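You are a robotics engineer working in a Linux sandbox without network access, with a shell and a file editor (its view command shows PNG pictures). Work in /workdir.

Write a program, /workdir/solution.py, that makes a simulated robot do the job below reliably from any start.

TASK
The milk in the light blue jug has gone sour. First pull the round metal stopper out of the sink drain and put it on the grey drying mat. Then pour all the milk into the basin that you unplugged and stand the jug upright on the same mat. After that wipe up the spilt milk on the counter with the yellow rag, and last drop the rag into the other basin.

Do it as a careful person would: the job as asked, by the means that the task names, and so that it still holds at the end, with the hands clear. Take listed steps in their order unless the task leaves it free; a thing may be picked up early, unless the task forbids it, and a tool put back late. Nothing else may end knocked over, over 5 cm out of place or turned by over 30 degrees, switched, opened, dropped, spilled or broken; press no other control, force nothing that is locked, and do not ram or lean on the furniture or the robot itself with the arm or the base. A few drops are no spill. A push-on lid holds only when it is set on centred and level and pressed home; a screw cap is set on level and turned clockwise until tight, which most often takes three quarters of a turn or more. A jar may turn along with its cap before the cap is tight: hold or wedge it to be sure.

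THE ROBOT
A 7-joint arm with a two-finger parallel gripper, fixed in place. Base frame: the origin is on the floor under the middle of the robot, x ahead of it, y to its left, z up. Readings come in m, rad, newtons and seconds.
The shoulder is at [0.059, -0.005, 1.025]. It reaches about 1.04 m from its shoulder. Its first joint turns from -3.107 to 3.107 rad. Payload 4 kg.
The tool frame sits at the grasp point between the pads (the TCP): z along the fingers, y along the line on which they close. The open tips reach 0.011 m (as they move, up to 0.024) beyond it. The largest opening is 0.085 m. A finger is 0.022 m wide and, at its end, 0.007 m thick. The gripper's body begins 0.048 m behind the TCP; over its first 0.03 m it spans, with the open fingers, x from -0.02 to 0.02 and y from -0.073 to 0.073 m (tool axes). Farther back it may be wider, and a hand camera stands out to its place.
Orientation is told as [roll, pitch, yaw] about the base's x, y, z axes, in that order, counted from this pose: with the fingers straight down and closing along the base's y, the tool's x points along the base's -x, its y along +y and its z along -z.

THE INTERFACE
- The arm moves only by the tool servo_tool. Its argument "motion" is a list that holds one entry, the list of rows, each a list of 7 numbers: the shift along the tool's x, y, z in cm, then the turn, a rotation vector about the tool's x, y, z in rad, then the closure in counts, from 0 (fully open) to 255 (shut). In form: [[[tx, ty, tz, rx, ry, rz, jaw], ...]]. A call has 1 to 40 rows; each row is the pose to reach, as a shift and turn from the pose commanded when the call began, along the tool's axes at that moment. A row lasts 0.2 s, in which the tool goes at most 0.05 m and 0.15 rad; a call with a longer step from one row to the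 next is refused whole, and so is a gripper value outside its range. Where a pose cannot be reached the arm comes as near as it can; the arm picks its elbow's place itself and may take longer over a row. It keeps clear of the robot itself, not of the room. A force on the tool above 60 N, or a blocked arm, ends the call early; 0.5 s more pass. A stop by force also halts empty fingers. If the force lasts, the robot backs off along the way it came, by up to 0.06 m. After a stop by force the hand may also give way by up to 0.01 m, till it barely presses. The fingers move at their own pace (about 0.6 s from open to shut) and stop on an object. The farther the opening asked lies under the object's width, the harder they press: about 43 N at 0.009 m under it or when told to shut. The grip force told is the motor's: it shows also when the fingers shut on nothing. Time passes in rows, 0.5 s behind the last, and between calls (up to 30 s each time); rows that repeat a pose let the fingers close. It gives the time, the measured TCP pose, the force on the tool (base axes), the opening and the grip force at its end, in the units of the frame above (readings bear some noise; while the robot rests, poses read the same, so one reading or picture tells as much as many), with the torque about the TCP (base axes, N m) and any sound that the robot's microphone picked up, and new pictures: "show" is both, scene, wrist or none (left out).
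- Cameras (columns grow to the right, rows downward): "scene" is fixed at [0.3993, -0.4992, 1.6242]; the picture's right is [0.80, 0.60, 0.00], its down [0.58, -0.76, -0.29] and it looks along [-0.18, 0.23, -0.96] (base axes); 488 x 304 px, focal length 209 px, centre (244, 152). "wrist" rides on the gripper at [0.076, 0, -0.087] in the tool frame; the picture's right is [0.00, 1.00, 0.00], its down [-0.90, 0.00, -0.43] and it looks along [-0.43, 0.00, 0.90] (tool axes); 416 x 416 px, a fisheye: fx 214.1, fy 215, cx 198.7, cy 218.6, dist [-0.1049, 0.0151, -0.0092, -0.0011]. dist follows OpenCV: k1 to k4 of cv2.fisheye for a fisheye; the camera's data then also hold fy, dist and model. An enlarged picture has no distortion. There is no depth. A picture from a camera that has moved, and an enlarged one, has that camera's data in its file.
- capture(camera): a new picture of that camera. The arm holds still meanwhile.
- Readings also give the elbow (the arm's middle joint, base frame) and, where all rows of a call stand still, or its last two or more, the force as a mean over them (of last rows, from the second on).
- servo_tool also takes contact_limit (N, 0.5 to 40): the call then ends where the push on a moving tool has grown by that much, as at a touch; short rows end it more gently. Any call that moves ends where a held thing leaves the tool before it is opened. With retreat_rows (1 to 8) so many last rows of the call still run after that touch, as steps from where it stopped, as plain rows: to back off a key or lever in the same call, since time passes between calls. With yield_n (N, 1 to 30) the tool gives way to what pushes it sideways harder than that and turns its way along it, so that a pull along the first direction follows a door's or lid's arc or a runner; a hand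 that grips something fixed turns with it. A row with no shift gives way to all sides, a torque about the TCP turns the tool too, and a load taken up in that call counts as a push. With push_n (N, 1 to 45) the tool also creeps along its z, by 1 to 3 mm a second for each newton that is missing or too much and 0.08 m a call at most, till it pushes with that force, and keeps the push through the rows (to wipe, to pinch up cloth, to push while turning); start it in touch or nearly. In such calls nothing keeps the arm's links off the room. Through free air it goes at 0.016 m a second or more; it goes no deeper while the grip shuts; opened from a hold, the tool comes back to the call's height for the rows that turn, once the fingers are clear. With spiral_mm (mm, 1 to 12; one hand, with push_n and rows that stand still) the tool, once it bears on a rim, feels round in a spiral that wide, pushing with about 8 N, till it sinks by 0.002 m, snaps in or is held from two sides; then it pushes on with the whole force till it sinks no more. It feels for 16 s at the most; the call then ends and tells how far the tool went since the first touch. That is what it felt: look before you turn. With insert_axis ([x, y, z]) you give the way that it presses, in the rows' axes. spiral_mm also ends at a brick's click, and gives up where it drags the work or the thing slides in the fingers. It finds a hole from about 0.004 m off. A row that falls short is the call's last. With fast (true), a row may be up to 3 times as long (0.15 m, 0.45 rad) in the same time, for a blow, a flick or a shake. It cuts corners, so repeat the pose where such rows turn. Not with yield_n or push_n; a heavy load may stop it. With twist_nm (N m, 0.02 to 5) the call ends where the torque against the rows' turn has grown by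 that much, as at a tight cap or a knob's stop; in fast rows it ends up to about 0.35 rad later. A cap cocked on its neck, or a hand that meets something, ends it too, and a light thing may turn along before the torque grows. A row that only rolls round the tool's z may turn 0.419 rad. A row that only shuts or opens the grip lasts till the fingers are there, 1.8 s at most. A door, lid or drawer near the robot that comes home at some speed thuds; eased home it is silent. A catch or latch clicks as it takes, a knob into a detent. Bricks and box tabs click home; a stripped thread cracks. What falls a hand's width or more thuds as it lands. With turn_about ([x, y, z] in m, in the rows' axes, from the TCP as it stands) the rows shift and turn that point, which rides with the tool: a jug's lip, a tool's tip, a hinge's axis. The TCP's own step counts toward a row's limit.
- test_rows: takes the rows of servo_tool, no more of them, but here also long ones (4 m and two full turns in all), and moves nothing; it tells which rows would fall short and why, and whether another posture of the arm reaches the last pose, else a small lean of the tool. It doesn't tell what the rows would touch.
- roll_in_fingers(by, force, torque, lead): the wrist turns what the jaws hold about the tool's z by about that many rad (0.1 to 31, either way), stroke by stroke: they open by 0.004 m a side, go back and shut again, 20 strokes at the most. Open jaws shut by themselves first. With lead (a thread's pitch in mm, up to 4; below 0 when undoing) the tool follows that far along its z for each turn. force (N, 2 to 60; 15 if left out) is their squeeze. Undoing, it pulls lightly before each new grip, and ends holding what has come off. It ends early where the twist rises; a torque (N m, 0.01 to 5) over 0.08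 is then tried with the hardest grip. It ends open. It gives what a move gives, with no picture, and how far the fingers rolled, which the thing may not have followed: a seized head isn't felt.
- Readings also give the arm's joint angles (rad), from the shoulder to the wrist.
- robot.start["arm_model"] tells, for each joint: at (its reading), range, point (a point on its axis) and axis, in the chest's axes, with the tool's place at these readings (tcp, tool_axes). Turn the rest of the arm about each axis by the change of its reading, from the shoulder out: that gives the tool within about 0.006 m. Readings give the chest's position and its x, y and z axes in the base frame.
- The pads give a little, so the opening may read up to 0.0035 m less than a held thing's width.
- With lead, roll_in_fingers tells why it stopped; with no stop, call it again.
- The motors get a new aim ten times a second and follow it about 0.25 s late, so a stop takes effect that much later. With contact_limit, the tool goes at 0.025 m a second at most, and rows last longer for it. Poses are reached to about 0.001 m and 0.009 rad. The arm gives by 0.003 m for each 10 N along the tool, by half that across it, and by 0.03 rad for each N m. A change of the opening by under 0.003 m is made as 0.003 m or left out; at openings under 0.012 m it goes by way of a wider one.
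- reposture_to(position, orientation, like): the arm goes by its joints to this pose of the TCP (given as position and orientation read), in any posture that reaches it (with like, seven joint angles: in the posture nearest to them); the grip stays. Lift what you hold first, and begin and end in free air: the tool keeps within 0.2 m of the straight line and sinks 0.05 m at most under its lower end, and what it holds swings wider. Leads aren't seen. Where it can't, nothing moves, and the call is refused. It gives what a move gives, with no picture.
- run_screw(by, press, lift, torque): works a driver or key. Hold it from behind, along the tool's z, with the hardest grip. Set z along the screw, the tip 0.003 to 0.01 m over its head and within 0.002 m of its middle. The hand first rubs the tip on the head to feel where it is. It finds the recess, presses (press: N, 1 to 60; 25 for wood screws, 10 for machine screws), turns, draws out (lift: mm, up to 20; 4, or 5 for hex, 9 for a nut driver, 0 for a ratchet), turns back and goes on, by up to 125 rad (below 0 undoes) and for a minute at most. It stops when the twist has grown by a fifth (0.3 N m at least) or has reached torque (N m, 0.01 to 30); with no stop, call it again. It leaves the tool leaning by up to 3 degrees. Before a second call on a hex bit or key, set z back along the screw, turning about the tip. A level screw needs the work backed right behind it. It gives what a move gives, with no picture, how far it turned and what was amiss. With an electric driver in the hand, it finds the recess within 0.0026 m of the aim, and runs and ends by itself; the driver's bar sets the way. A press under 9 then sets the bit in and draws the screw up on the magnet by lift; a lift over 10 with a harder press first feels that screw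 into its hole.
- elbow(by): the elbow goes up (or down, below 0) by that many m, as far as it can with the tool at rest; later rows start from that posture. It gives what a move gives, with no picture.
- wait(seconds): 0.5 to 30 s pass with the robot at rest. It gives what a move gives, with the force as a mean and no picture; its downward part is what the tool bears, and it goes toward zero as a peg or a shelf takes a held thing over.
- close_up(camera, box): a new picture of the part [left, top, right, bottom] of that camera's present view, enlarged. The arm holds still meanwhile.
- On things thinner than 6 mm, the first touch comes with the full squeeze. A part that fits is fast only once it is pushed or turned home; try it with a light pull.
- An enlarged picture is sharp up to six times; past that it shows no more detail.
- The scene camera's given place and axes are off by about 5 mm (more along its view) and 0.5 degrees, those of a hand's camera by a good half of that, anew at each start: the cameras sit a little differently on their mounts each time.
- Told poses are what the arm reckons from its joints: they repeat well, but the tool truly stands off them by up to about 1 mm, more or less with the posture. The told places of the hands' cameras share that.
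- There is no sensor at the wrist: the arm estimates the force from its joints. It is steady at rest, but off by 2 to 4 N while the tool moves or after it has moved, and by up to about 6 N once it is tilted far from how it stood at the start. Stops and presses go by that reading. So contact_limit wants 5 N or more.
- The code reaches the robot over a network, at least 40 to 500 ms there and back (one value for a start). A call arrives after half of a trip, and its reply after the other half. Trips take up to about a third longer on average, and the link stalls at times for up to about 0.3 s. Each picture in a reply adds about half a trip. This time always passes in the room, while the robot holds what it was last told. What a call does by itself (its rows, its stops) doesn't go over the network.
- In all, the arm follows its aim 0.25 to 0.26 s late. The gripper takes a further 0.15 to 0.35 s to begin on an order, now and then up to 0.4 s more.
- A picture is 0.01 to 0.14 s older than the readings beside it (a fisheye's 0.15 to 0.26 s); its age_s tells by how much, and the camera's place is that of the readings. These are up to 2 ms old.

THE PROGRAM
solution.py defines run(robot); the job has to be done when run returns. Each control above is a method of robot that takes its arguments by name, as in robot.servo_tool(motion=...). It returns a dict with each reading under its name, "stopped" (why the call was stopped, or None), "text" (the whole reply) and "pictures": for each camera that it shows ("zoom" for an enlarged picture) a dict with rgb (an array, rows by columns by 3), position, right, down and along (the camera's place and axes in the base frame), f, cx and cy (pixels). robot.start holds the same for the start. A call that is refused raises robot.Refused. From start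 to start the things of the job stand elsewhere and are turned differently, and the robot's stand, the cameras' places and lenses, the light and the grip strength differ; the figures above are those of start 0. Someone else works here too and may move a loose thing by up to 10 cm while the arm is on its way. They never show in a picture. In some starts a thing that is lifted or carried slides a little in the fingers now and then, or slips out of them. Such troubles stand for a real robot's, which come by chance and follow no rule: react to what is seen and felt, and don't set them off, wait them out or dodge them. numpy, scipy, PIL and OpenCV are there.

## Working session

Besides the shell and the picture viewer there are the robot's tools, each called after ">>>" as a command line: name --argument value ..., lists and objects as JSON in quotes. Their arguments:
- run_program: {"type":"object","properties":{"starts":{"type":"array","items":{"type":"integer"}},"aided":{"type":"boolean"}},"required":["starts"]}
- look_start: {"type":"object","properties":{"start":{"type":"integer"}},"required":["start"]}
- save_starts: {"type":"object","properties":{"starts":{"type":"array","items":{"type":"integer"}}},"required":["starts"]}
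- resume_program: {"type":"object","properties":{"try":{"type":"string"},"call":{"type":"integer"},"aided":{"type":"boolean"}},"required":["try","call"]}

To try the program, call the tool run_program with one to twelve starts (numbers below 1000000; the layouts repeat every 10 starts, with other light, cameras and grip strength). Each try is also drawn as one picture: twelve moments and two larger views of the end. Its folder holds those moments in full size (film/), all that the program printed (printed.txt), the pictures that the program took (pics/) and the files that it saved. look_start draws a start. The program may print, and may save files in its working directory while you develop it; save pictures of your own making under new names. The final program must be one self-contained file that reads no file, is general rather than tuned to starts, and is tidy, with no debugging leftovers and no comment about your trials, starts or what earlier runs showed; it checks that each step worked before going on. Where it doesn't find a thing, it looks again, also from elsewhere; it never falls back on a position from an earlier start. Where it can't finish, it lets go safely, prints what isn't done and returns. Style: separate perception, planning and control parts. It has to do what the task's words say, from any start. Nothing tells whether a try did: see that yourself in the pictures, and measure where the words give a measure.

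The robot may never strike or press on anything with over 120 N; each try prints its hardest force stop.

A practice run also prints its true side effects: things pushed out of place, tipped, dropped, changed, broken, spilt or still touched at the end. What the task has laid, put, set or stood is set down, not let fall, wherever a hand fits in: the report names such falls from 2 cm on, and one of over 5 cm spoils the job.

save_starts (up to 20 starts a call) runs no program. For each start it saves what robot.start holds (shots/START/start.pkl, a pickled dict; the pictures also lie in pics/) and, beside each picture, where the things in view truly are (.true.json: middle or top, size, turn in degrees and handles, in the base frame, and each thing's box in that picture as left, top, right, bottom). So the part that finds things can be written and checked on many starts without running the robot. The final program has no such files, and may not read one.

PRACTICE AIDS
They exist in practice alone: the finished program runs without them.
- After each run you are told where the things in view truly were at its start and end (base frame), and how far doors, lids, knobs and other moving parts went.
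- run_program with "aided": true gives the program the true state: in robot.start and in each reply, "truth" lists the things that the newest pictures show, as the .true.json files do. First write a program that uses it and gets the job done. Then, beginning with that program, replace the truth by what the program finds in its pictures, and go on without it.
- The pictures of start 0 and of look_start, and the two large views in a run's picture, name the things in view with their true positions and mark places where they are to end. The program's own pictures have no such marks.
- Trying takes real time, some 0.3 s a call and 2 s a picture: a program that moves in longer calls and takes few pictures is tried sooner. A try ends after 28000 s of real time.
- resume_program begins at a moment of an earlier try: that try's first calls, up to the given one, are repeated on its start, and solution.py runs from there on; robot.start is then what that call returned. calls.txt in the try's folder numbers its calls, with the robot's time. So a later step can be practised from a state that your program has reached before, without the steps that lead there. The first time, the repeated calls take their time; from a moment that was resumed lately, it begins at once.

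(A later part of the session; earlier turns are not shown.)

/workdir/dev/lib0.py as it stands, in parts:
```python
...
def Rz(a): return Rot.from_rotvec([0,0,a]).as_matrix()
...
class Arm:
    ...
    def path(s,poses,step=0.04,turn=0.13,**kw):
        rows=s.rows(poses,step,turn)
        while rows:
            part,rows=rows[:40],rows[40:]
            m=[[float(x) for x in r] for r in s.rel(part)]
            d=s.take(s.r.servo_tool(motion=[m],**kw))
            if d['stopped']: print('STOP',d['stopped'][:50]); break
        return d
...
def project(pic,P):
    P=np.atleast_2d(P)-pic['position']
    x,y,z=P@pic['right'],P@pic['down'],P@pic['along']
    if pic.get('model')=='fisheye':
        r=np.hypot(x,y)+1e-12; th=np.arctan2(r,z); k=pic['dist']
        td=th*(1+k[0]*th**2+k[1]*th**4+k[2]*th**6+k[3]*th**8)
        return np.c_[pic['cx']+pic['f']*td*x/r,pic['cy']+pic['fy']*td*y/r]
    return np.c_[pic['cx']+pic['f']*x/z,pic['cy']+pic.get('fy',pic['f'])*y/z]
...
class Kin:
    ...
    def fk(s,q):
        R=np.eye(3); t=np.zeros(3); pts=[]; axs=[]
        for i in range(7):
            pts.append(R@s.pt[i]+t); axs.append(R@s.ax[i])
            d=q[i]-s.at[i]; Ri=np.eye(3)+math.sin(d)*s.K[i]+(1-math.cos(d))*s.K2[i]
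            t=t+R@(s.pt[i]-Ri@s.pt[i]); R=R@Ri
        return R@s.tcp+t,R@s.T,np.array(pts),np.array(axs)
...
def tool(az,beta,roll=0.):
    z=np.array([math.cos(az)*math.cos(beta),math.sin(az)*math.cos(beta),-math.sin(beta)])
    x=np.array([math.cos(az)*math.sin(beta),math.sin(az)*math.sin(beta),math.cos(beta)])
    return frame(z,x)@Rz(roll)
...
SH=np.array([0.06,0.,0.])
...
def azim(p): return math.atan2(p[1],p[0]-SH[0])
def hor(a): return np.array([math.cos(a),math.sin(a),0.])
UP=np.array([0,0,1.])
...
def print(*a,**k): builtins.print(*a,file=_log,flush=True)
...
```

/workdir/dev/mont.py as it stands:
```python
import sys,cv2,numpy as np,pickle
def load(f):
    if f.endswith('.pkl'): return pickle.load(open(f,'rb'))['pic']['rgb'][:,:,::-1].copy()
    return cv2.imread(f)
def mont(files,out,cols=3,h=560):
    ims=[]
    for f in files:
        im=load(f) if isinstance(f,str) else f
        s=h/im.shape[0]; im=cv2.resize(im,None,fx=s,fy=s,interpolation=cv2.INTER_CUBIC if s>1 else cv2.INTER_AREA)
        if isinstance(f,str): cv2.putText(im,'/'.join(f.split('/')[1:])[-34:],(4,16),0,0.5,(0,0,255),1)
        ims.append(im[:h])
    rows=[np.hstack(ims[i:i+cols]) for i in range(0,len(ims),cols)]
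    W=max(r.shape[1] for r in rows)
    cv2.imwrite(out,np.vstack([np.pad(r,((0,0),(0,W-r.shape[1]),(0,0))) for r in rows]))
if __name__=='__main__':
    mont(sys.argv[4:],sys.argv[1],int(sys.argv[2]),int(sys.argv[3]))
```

View /workdir/v/a.png

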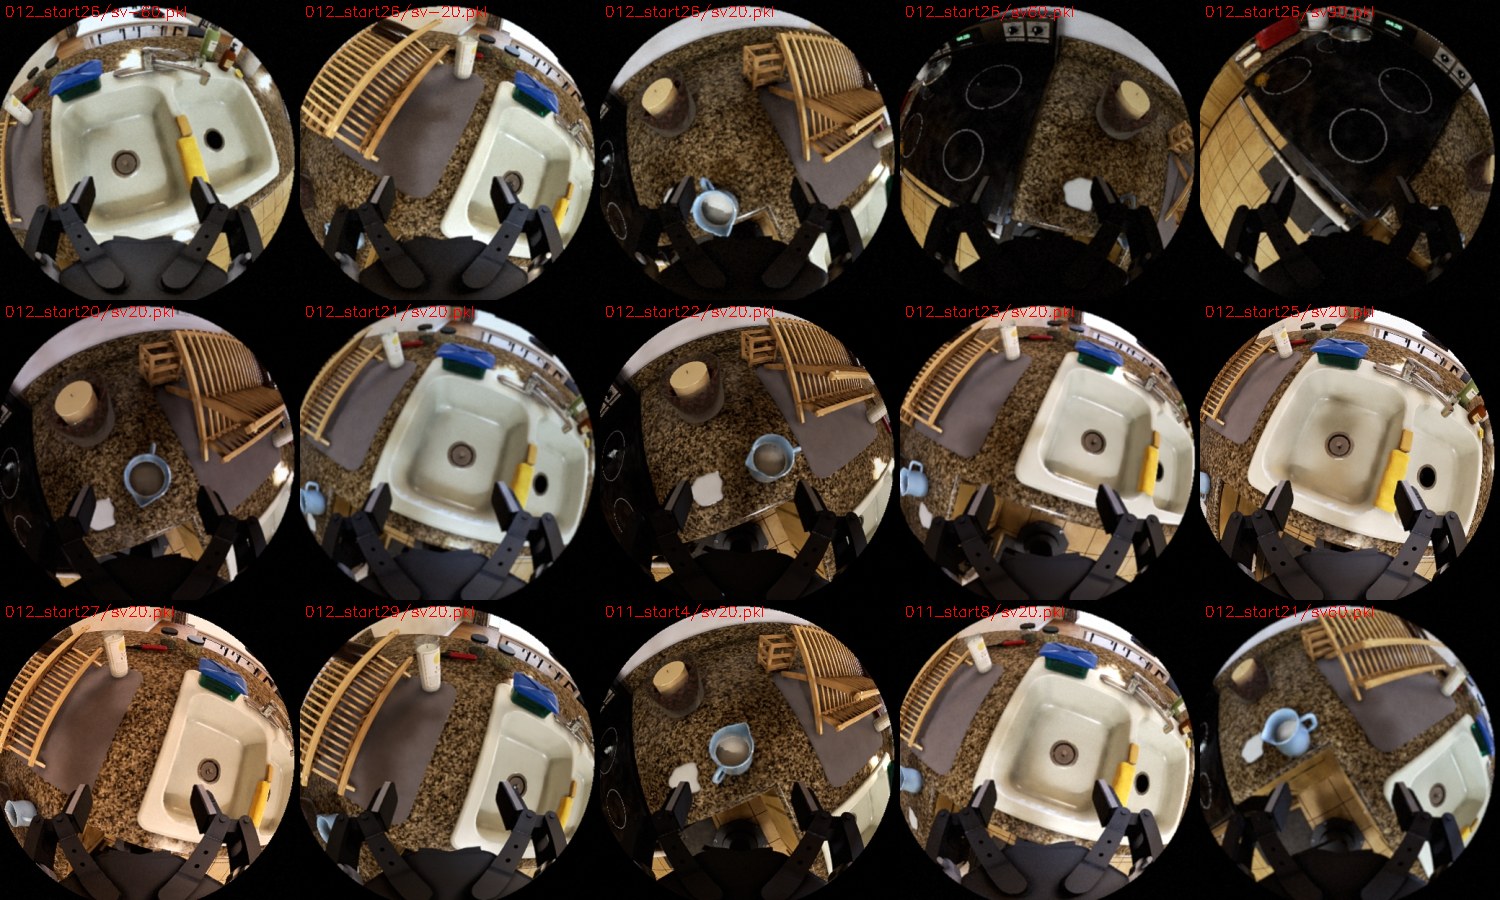

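```bash
cd /workdir && python3 - <<'E'
import pickle,sys,cv2,numpy as np,glob
sys.path.insert(0,'dev')
from mont import mont,load
runs=sorted(glob.glob('runs/012_*'))+sorted(glob.glob('runs/011_*'))
ims=[]
def blue(im):
    f=cv2.GaussianBlur(im.astype(np.float32),(0,0),1.0)
    b=(f[...,0]-f[...,2])/(f[...,0]+f[...,2]+20)
    return cv2.applyColorMap(np.clip(128+b*400,0,255).astype(np.uint8),cv2.COLORMAP_JET)
for k in (0,1):
  rr=runs[5*k:5*k+5]
  ims+= [r+'/jl0z.pkl' for r in rr]
  ims+= [blue(load(r+'/jl0z.pkl')) for r in rr]
mont(ims,'v/a.png',5,260)
ims=[]
for n in ('st0z','st1z','st2z'): ims+=[r+f'/{n}.pkl' for r in runs[::2]]
mont(ims,'v/b.png',5,260)
E
```

```text
(no output)
```

View /workdir/v/a.png

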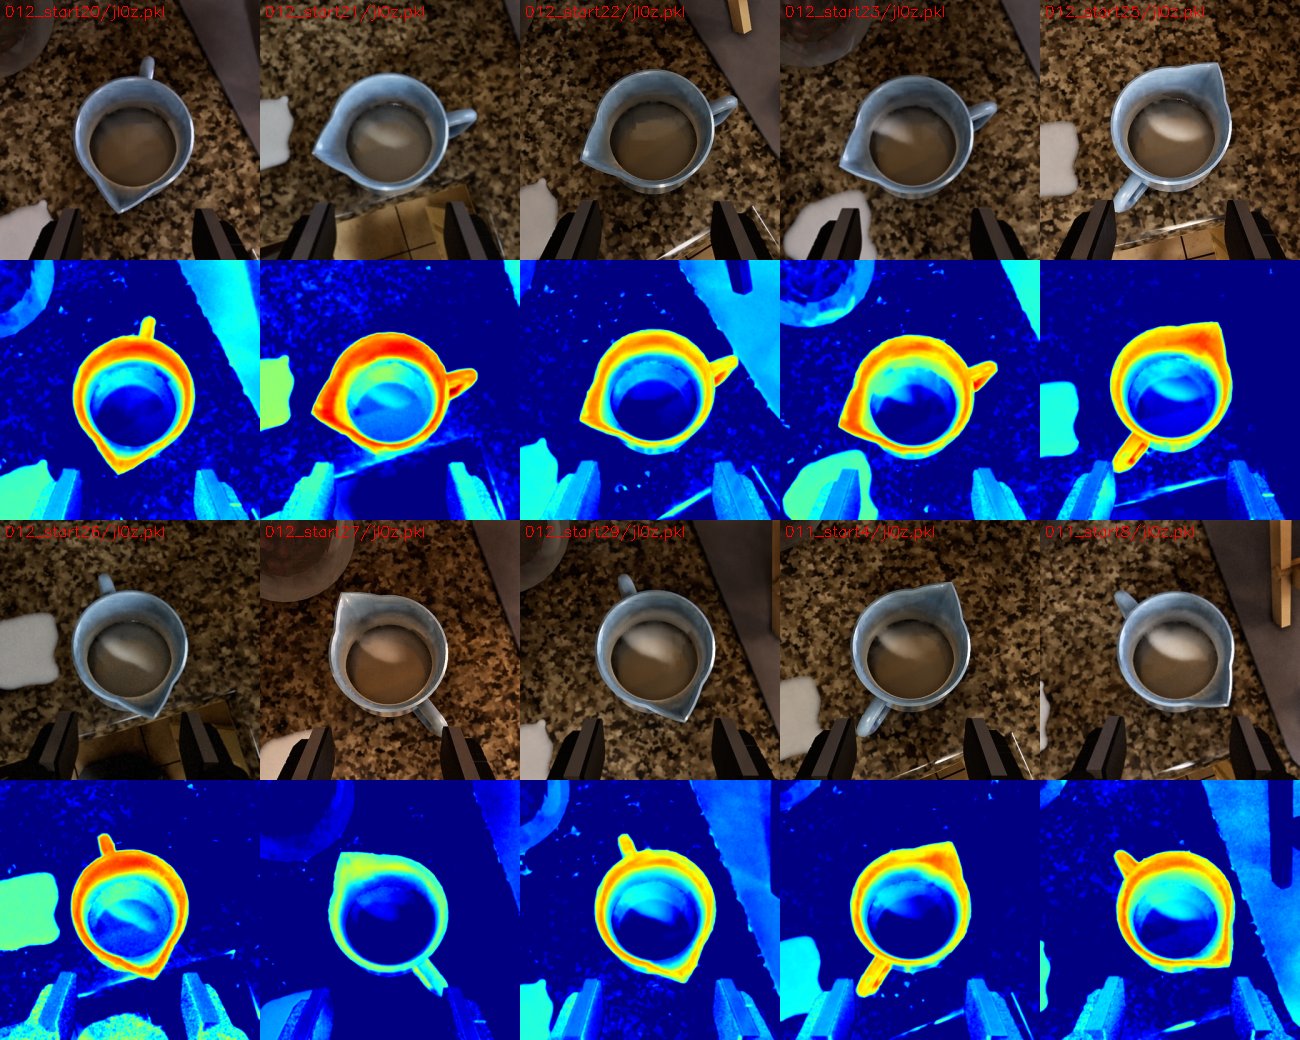

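View /workdir/v/b.png

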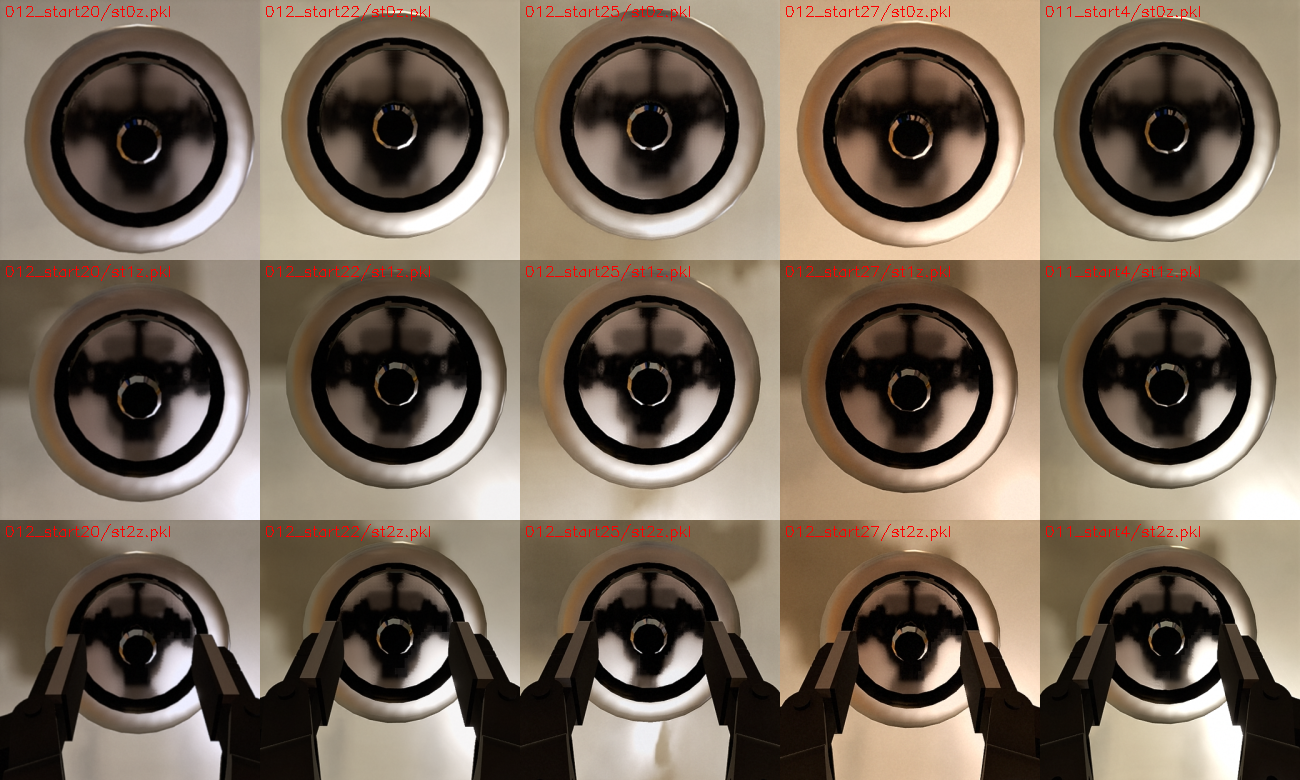

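```bash
cd /workdir && cat > dev/ds.py <<'E'
import pickle,glob,numpy as np
RUNS=sorted(glob.glob('/workdir/runs/012_*')+glob.glob('/workdir/runs/011_*'),key=lambda r:r[-1])
def L(r,n): return pickle.load(open(f'{r}/{n}.pkl','rb'))
def seen(r):
    s={}
    for f in glob.glob(r+'/sv*.pkl'):
        for t in pickle.load(open(f,'rb'))['truth']: s[t['name']]=t
    return s
def T(d,n):
    for t in d['truth']:
        if t['name']==n: return t
E
cat > dev/k1.py <<'E'
import sys; sys.path.insert(0,'dev')
from lib0 import *; from ds import *
import builtins; print=builtins.print
D=math.radians
K=Kin(pickle.load(open('shots/0/start.pkl','rb')))
def ik(p,R,q0=None,j3=0.):
    w=p-0.31*R[:,2]
    q=np.array([-azim(w)*np.sign(-K.ax[0][2]),0.5,j3,1.6,0,0.9,0]) if q0 is None else q0.copy()
    idx=[0,1,3,4,5,6]
    for i in range(60):
        p1,R1,pts,axs=K.fk(q)
        e=np.r_[p-p1,0.3*Rot.from_matrix(R@R1.T).as_rotvec()]
        if np.linalg.norm(e)<2e-4: break
        J=np.r_[np.cross(axs,p1-pts).T,0.3*axs.T][:,idx]
        dq=J.T@np.linalg.solve(J@J.T+1e-5*np.eye(6),e); dq*=min(1,0.3/abs(dq).max())
        q[idx]+=dq
    return q,np.linalg.norm(e),pts
if __name__=='__main__':
  np.set_printoptions(precision=2,suppress=True,linewidth=200)
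  q,e,pts=ik(np.array([0.5,0,1.0]),tool(0,D(70))); print(q,pts)
  for beta,h0,h1,tm in ((30,-165,-130,115),(30,-165,-150,115),(35,-165,-140,115),(30,-170,-115,115)):
    print('beta',beta,h0,h1)
    GR=tool(D(93),D(beta)); Gp=np.array([0.073,0,0.064])-0.005*GR[:,2]; lip=np.array([-0.058,0,0.118])
    for r in RUNS:
        s=seen(r); st=np.array(s['sink stopper']['centre']); ky=D(s['washing-up sink']['yaw']); q=None; Q=[];W=[]
        for t in np.linspace(0,tm,24):
            hp=azim(st)+D(np.interp(t,[0,20,70],[h0,h0,h1])); Rj=Rz(hp)@Rot.from_rotvec([0,-D(t),0]).as_matrix()
            p=st*[1,1,0]+UP*np.interp(t,[0,15,55,120],[1.088,1.04,0.925,0.915])+Rj@(Gp-lip)
            q,e,pts=ik(p,Rj@GR,q); Q.append(q if e<1e-3 else q*np.nan); W.append(Rz(-ky)@(pts[5]-st*[1,1,0]))
        Q=np.array(Q); print(r[-2:],'r %.2f'%np.hypot(*(st-SH)[:2]),'min',Q.min(0)[[1,3,4,5,6]],'max',Q.max(0)[[1,3,4,5,6]],'wrist',W[-1])
E
python3 dev/k1.py
```

```text
[-0.    0.14  0.    1.93 -0.    0.72  0.01] [[ 0.06 -0.    0.9 ]
 [ 0.06 -0.01  1.02]
 [ 0.09 -0.01  1.23]
 [ 0.12 -0.01  1.44]
 [ 0.3   0.    1.34]
 [ 0.39 -0.    1.29]
 [ 0.45 -0.    1.13]]
beta 30 -165 -130
20 r 0.59 min [ 0.49  1.42  0.94  1.39 -2.29] max [ 1.02  1.79  1.55  1.81 -0.45] wrist [-0.05  0.31  1.  ]
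21 r 0.57 min [ 0.47  1.48  0.93  1.39 -2.31] max [ 1.    1.85  1.53  1.82 -0.49] wrist [-0.17  0.26  1.  ]
22 r 0.63 min [ 0.56  1.26  0.96  1.39 -2.22] max [ 1.08  1.66  1.6   1.79 -0.35] wrist [-0.07  0.3   1.  ]
23 r 0.66 min [ 0.61  1.13  0.97  1.39 -2.17] max [ 1.13  1.56  1.63  1.77 -0.27] wrist [-0.12  0.29  1.  ]
t4 r 0.58 min [ 0.47  1.46  0.93  1.39 -2.31] max [ 1.01  1.83  1.53  1.82 -0.48] wrist [-0.1  0.3  1. ]
25 r 0.60 min [ 0.51  1.38  0.95  1.39 -2.27] max [ 1.04  1.76  1.56  1.81 -0.42] wrist [-0.21  0.23  1.  ]
26 r 0.53 min [ 0.41  1.62  0.9   1.4  -2.38] max [ 0.95  1.97  1.47  1.84 -0.59] wrist [-0.07  0.31  1.  ]
27 r 0.56 min [ 0.46  1.51  0.92  1.39 -2.33] max [ 0.99  1.87  1.52  1.83 -0.51] wrist [-0.07  0.31  1.  ]
t8 r 0.57 min [ 0.47  1.48  0.93  1.39 -2.31] max [ 1.    1.85  1.53  1.82 -0.49] wrist [-0.17  0.26  1.  ]
29 r 0.52 min [ 0.4   1.64  0.9   1.4  -2.39] max [ 0.95  1.99  1.46  1.84 -0.6 ] wrist [-0.03  0.31  1.  ]
beta 30 -165 -150
20 r 0.59 min [ 0.49  0.89  0.94  1.39 -2.29] max [ 1.22  1.78  1.48  2.06 -0.12] wrist [0.06 0.31 1.  ]
21 r 0.57 min [ 0.47  0.99  0.93  1.39 -2.31] max [ 1.19  1.83  1.44  2.06 -0.19] wrist [-0.07  0.31  1.  ]
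22 r 0.63 min [ 0.56  0.61  0.96  1.39 -2.22] max [1.34 1.65 1.57 2.04 0.06] wrist [0.03 0.31 1.  ]
23 r 0.66 min [ 0.61  0.31  0.97  1.39 -2.17] max [1.47 1.56 1.67 2.02 0.26] wrist [-0.01  0.31  1.  ]
t4 r 0.58 min [ 0.47  0.96  0.93  1.39 -2.31] max [ 1.2   1.82  1.45  2.06 -0.17] wrist [0.01 0.31 1.  ]
25 r 0.60 min [ 0.51  0.83  0.95  1.39 -2.27] max [ 1.25  1.75  1.5   2.05 -0.08] wrist [-0.12  0.29  1.  ]
26 r 0.53 min [ 0.41  1.18  0.9   1.4  -2.38] max [ 1.11  1.94  1.35  2.06 -0.32] wrist [0.04 0.31 1.  ]
27 r 0.56 min [ 0.46  1.02  0.92  1.39 -2.33] max [ 1.17  1.85  1.42  2.06 -0.21] wrist [0.04 0.31 1.  ]
t8 r 0.57 min [ 0.47  0.99  0.93  1.39 -2.31] max [ 1.19  1.83  1.44  2.06 -0.19] wrist [-0.07  0.31  1.  ]
29 r 0.52 min [ 0.4   1.2   0.9   1.4  -2.39] max [ 1.1   1.96  1.34  2.06 -0.34] wrist [0.08 0.3  1.  ]
beta 35 -165 -140
20 r 0.59 min [ 0.45  1.05  0.87  1.35 -2.2 ] max [ 1.18  1.76  1.5   2.   -0.24] wrist [0.03 0.31 0.99]
21 r 0.57 min [ 0.42  1.13  0.87  1.35 -2.23] max [ 1.15  1.81  1.46  2.01 -0.3 ] wrist [-0.1   0.3   0.99]
22 r 0.63 min [ 0.53  0.83  0.89  1.35 -2.14] max [ 1.27  1.63  1.58  1.98 -0.09] wrist [0.   0.31 0.99]
23 r 0.66 min [ 0.58  0.63  0.9   1.36 -2.09] max [1.35 1.54 1.63 1.96 0.03] wrist [-0.04  0.31  0.99]
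t4 r 0.58 min [ 0.43  1.11  0.87  1.35 -2.22] max [ 1.16  1.8   1.47  2.01 -0.28] wrist [-0.02  0.31  0.99]
25 r 0.60 min [ 0.47  1.    0.88  1.35 -2.19] max [ 1.2   1.73  1.52  2.   -0.2 ] wrist [-0.14  0.28  0.99]
26 r 0.53 min [ 0.36  1.3   0.84  1.36 -2.29] max [ 1.08  1.92  1.39  2.02 -0.42] wrist [0.01 0.31 0.99]
27 r 0.56 min [ 0.41  1.17  0.86  1.35 -2.24] max [ 1.13  1.83  1.45  2.01 -0.32] wrist [0.01 0.31 0.99]
t8 r 0.57 min [ 0.42  1.13  0.87  1.35 -2.23] max [ 1.15  1.81  1.46  2.01 -0.3 ] wrist [-0.1   0.3   0.99]
29 r 0.52 min [ 0.35  1.33  0.84  1.36 -2.3 ] max [ 1.07  1.94  1.38  2.02 -0.44] wrist [0.05 0.31 0.99]
beta 30 -170 -115
20 r 0.59 min [ 0.54  1.56  0.88  1.27 -2.29] max [ 0.91  2.02  1.72  1.69 -0.67] wrist [-0.12  0.29  1.  ]
21 r 0.57 min [ 0.52  1.62  0.87  1.28 -2.32] max [ 0.9   2.08  1.7   1.7  -0.71] wrist [-0.23  0.21  1.  ]
22 r 0.63 min [ 0.61  1.41  0.91  1.24 -2.22] max [ 0.96  1.89  1.76  1.65 -0.59] wrist [-0.15  0.27  1.  ]
23 r 0.66 min [ 0.66  1.31  0.92  1.22 -2.17] max [ 0.99  1.8   1.79  1.65 -0.53] wrist [-0.19  0.25  1.  ]
t4 r 0.58 min [ 0.52  1.6   0.88  1.27 -2.31] max [ 0.9   2.06  1.7   1.7  -0.7 ] wrist [-0.17  0.26  1.  ]
25 r 0.60 min [ 0.56  1.52  0.89  1.26 -2.27] max [ 0.92  1.99  1.73  1.68 -0.65] wrist [-0.26  0.17  1.  ]
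26 r 0.53 min [ 0.45  1.74  0.84  1.3  -2.38] max [ 0.86  2.19  1.65  1.73 -0.79] wrist [-0.14  0.28  1.  ]
27 r 0.56 min [ 0.5   1.64  0.87  1.28 -2.33] max [ 0.89  2.1   1.69  1.71 -0.73] wrist [-0.14  0.28  1.  ]
t8 r 0.57 min [ 0.52  1.62  0.87  1.28 -2.32] max [ 0.9   2.08  1.7   1.7  -0.71] wrist [-0.23  0.21  1.  ]
29 r 0.52 min [ 0.45  1.76  0.84  1.31 -2.39] max [ 0.86  2.21  1.64  1.73 -0.81] wrist [-0.11  0.29  1.  ]
```

```bash
cd /workdir && python3 - <<'E'
import pickle,sys,cv2,numpy as np,glob
sys.path.insert(0,'dev')
from mont import mont,load
from ds import *
ims=[]
for r in ('runs/012_start21','runs/012_start27'):
    ims+=[f'{r}/{n}.pkl' for n in ('jt70','jt95','jt120','jt121','jh2','jez')]
for r in ('runs/012_start22','runs/012_start25'):
    ims+=[f'{r}/{n}.pkl' for n in ('st3z','sp0z','sp1z','sp2z','sp3z','rg0')]
mont(ims,'v/a.png',6,250)
names=set()
for r in RUNS:
    for f in glob.glob(r+'/*.pkl'):
        for t in pickle.load(open(f,'rb'))['truth'] or []:
            if t['name'] not in names and r.endswith('29'):
                names.add(t['name']); print(t['name'],np.round(np.array(t['centre'])-[0.567,-0.13,0],3),t.get('size'))
E
```

```text
sink stopper [-0.173  0.415  0.935] [0.078, 0.078, 0.033]
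drying mat [-0.012  0.566  0.917] [0.47, 0.45, 0.004]
milk jug [0.036 0.332 0.968] [0.137, 0.092, 0.12]
washing-up sink [0.    0.    0.811] [0.434, 0.374, 0.208]
yellow rag [-0.093 -0.196  0.915] None
disposer sink [ 0.    -0.395  0.824] [0.434, 0.388, 0.182]
glass candle [-0.457  0.76   0.993] [0.166, 0.166, 0.155]
narrow drawer [-0.502  0.613  0.765] None
bamboo dish rack [1.000e-03 6.380e-01 1.046e+00] [0.426, 0.292, 0.254]
bamboo cutlery holder [-0.189  0.839  0.99 ] [0.112, 0.076, 0.15]
loofah scrubber [ 0.023 -0.194  0.938] None
faucet spout [ 0.207 -0.205  1.008] None
faucet lever [ 0.216 -0.195  1.063] None
faucet mixer [ 0.276 -0.16   1.014] None
tall candle [0.19  0.429 1.021] [0.06, 0.06, 0.205]
smoked tumbler [0.148 0.67  1.125] [0.078, 0.074, 0.138]
blue scrub pad [0.261 0.088 1.013] None
sponge caddy [0.26  0.09  0.967] [0.075, 0.155, 0.078]
disposer plate [ 0.    -0.395  0.615] None
hand soap pump [ 0.27  -0.509  1.107] None
hand soap bottle [ 0.273 -0.515  1.004] [0.058, 0.058, 0.152]
squeezed lemon half [ 0.23  -0.588  0.943] [0.057, 0.046, 0.031]
dish foam bottle [ 0.365 -0.467  1.027] [0.062, 0.062, 0.224]
dish foam pump [ 0.364 -0.465  1.164] None
```

View /workdir/v/a.png

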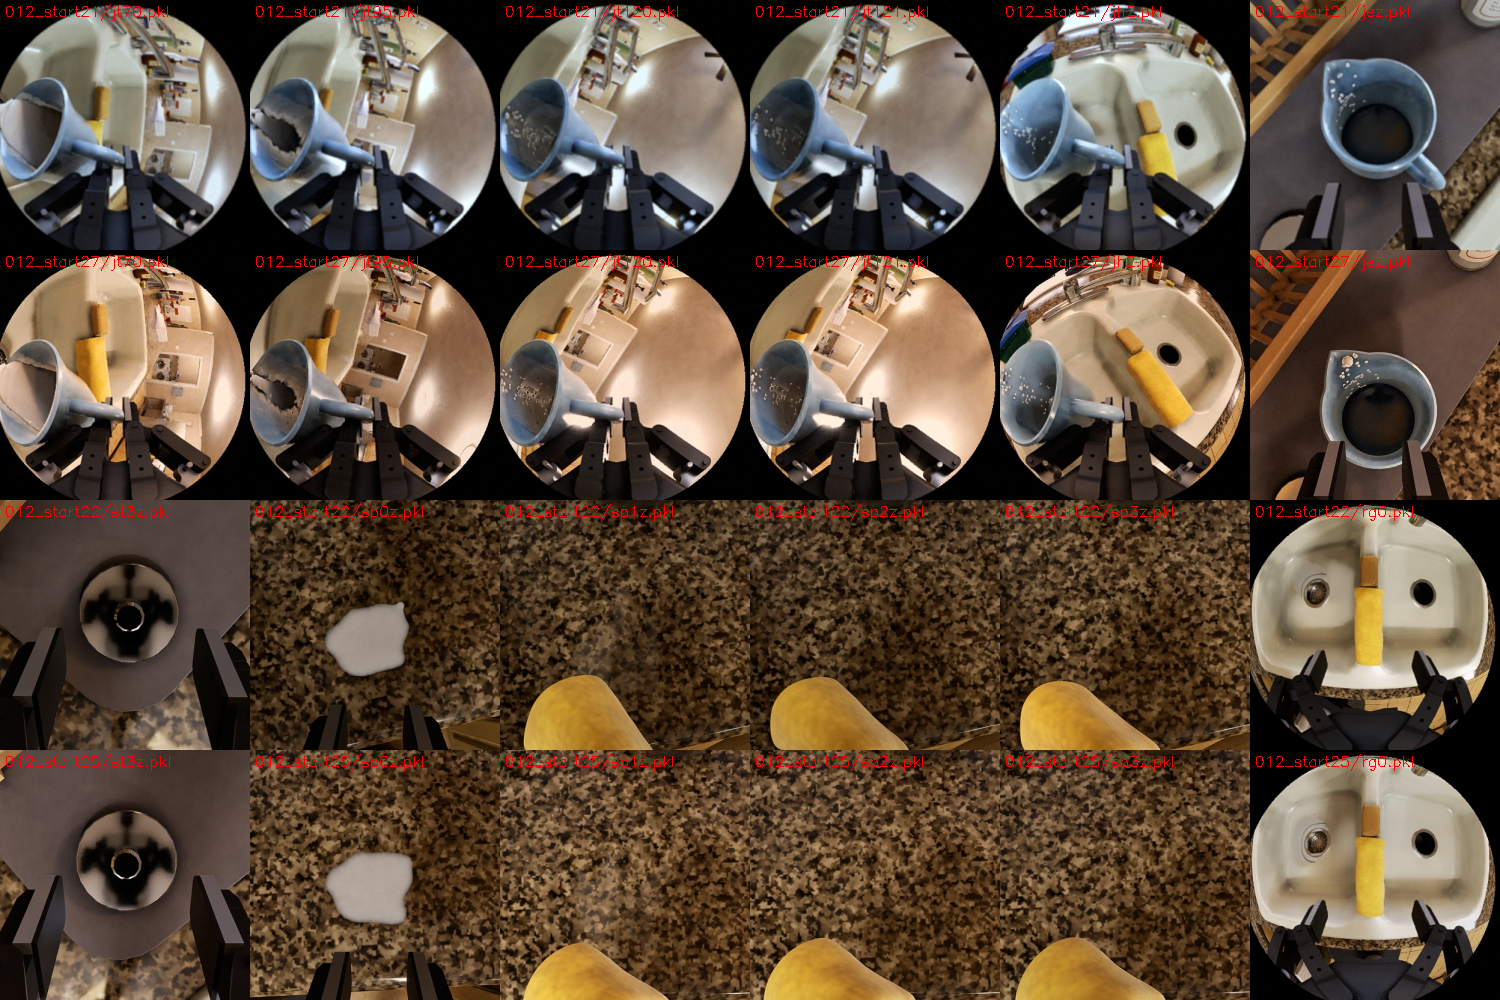

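```bash
cd /workdir && cat > dev/c1.py <<'E'
import sys; sys.path.insert(0,'dev')
from lib0 import *; from ds import *
import builtins; print=builtins.print
D=math.radians
def col(r,P):
    best=None
    for n in (-60,-20,20,60,90):
        p=L(r,f'sv{n}')['pic']; uv=project(p,P); m=uv.mean(0); e=np.hypot(m[0]-200,(m[1]-170)*1.3)
        if best is None or e<best[0]: best=(e,p,uv)
    _,p,uv=best; c=np.median(p['rgb'][uv[:,1].astype(int).clip(0,415),uv[:,0].astype(int).clip(0,415)].astype(float),0)+2
    return np.array([np.log(c[0]/c[1]),np.log(c[2]/c[1]),c[1]])
def disc(c,r): 
    g=np.random.RandomState(0).uniform(-r,r,(200,2)); return np.c_[c[0]+g[:,0],c[1]+g[:,1],np.full(200,c[2])]
for r in RUNS:
    s=seen(r); st=np.array(s['sink stopper']['centre'])*[1,1,0]; KR=Rz(D(s['washing-up sink']['yaw'])); k=lambda *p: st+KR@p
    corner=np.array(s['drying mat']['centre'])+KR@[-0.235,-0.225,0]; J=s['milk jug']; ax=np.array(J['centre'])-0.011*hor(D(J['yaw']))
    o=dict(gran=disc(k(-0.35,0.66,0.915),0.03),gran2=disc(k(-0.26,0.1,0.915),0.012),sink=disc(k(0.1,0.05,0.735),0.04),mat=disc(corner+KR@[0.12,0.08,0],0.04),mat2=disc(corner+KR@[0.33,0.08,0],0.04),pud=disc(k(-0.525,0.5,0.915),0.015),
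      jug=np.array([ax*[1,1,0]+0.04*hor(a)+UP*1.028 for a in np.linspace(0,6.28,50)]),rag=disc(k(-0.07,-0.196,0.936),0.012),loof=disc(k(0.023,-0.194,0.945),0.008),lid=disc(k(0.26,0.088,1.02),0.02))
    c={n:col(r,P) for n,P in o.items()}; ref=c['sink']*[1,1,0]
    if r==RUNS[0]: print('   '+''.join('%-16s'%n for n in c))
    print(r[-1],' '.join('%4d %4d %3d  '%tuple((v-(ref if n!='sink' else 0))*[100,100,1]) for n,v in c.items()))
E
python3 dev/c1.py; python3 -c "import cv2,scipy,numpy;print(cv2.__version__,scipy.__version__,numpy.__version__)"; ls runs/012_start21/pics | head -5; cat runs/012_start21/pics/*_zoom.json 2>/dev/null| head -c 600
```

```text
   gran            gran2           sink            mat             mat2            pud             jug             rag             loof            lid             
0   42  -72  27      0    1 164      6   -8 153     14    6  71     14    5  68      0    8 170     -6   21  83     14  -97 173     24  -59 128    -44   71  60  
1   21  -23  65      9  -13  86     -1   -7 172     12    8  92     13    7  82      0    8 189    -16   22 175     21 -115 154     30  -63 110    -35   68  70  
2   43  -70  26     26  -40  63      4  -13 175     23   -4  55     13    4  87      0    7 170    -17   22 107     14  -97 190     23  -58 152    -38   74  73  
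3   19  -22  59     19  -27  78      3   -7 189     11    5  94     13    5  91      0    6 178    -14   18 157     14  -95 182     23  -58 143    -31   61  85  
4   23  -34  51      6    1 104     11  -26 113     13    7  52      8   15  76     -6   17 185    -23   34 142      8  -90 183     16  -49 147    -43   80  73  
5   12   -7  90     28  -33  43     11  -25 130      6   20 100      7   19 100     -6   22 204    -23   37 175      5  -76 200     11  -41 169    -53   85  82  
6   25  -38  67      0   18  39      0  -10 177     14    5  89     13    4  88      0    9 178    -15   19 190     11  -91 201     19  -56 162    -45   75  68  
7   35  -50  37      4   -2 143     19  -26 148     17    2  64     18    1  62     -5   14 198    -15   25 171      5  -80 194     11  -46 163    -40   74  78  
8   23  -25  75     26  -34  68      3   -9 198     17    1  87     13    5  97      0    7 207    -15   16 199     25 -118 176     35  -70 125    -44   70  83  
9   33  -61  36      2   15  57      4  -13 185     18    1  62     20   -1  58      0    8 207    -10   20 148     13  -94 202     22  -56 160    -47   71  74  
4.12.0 1.16.1 2.3.5
000_scene.json
000_scene.png
000_wrist.json
000_wrist.png
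004_wrist.json
{"position": [0.6564, 0.1292, 1.1251], "right": [0.2114, -0.9775, 0.002], "down": [-0.9751, -0.2107, 0.0698], "along": [-0.0678, -0.0168, -0.9976], "f": 1236.6, "cx": 212.0, "cy": 163.1, "age_s": 0.213}{"position": [0.6568, 0.129, 0.9579], "right": [0.2121, -0.9772, 0.0031], "down": [-0.975, -0.2115, 0.0687], "along": [-0.0665, -0.0176, -0.9976], "f": 663.9, "cx": 210.3, "cy": 119.8, "age_s": 0.222}{"position": [0.6559, 0.1288, 0.9173], "right": [0.2124, -0.9771, 0.0032], "down": [-0.9748, -0.2117, 0.0697], "along": [-0.0674, -0.0179, -0.9976], "f": 448.5, "cx": 209.9, "cy": 116.6, "age_s": 0.
```

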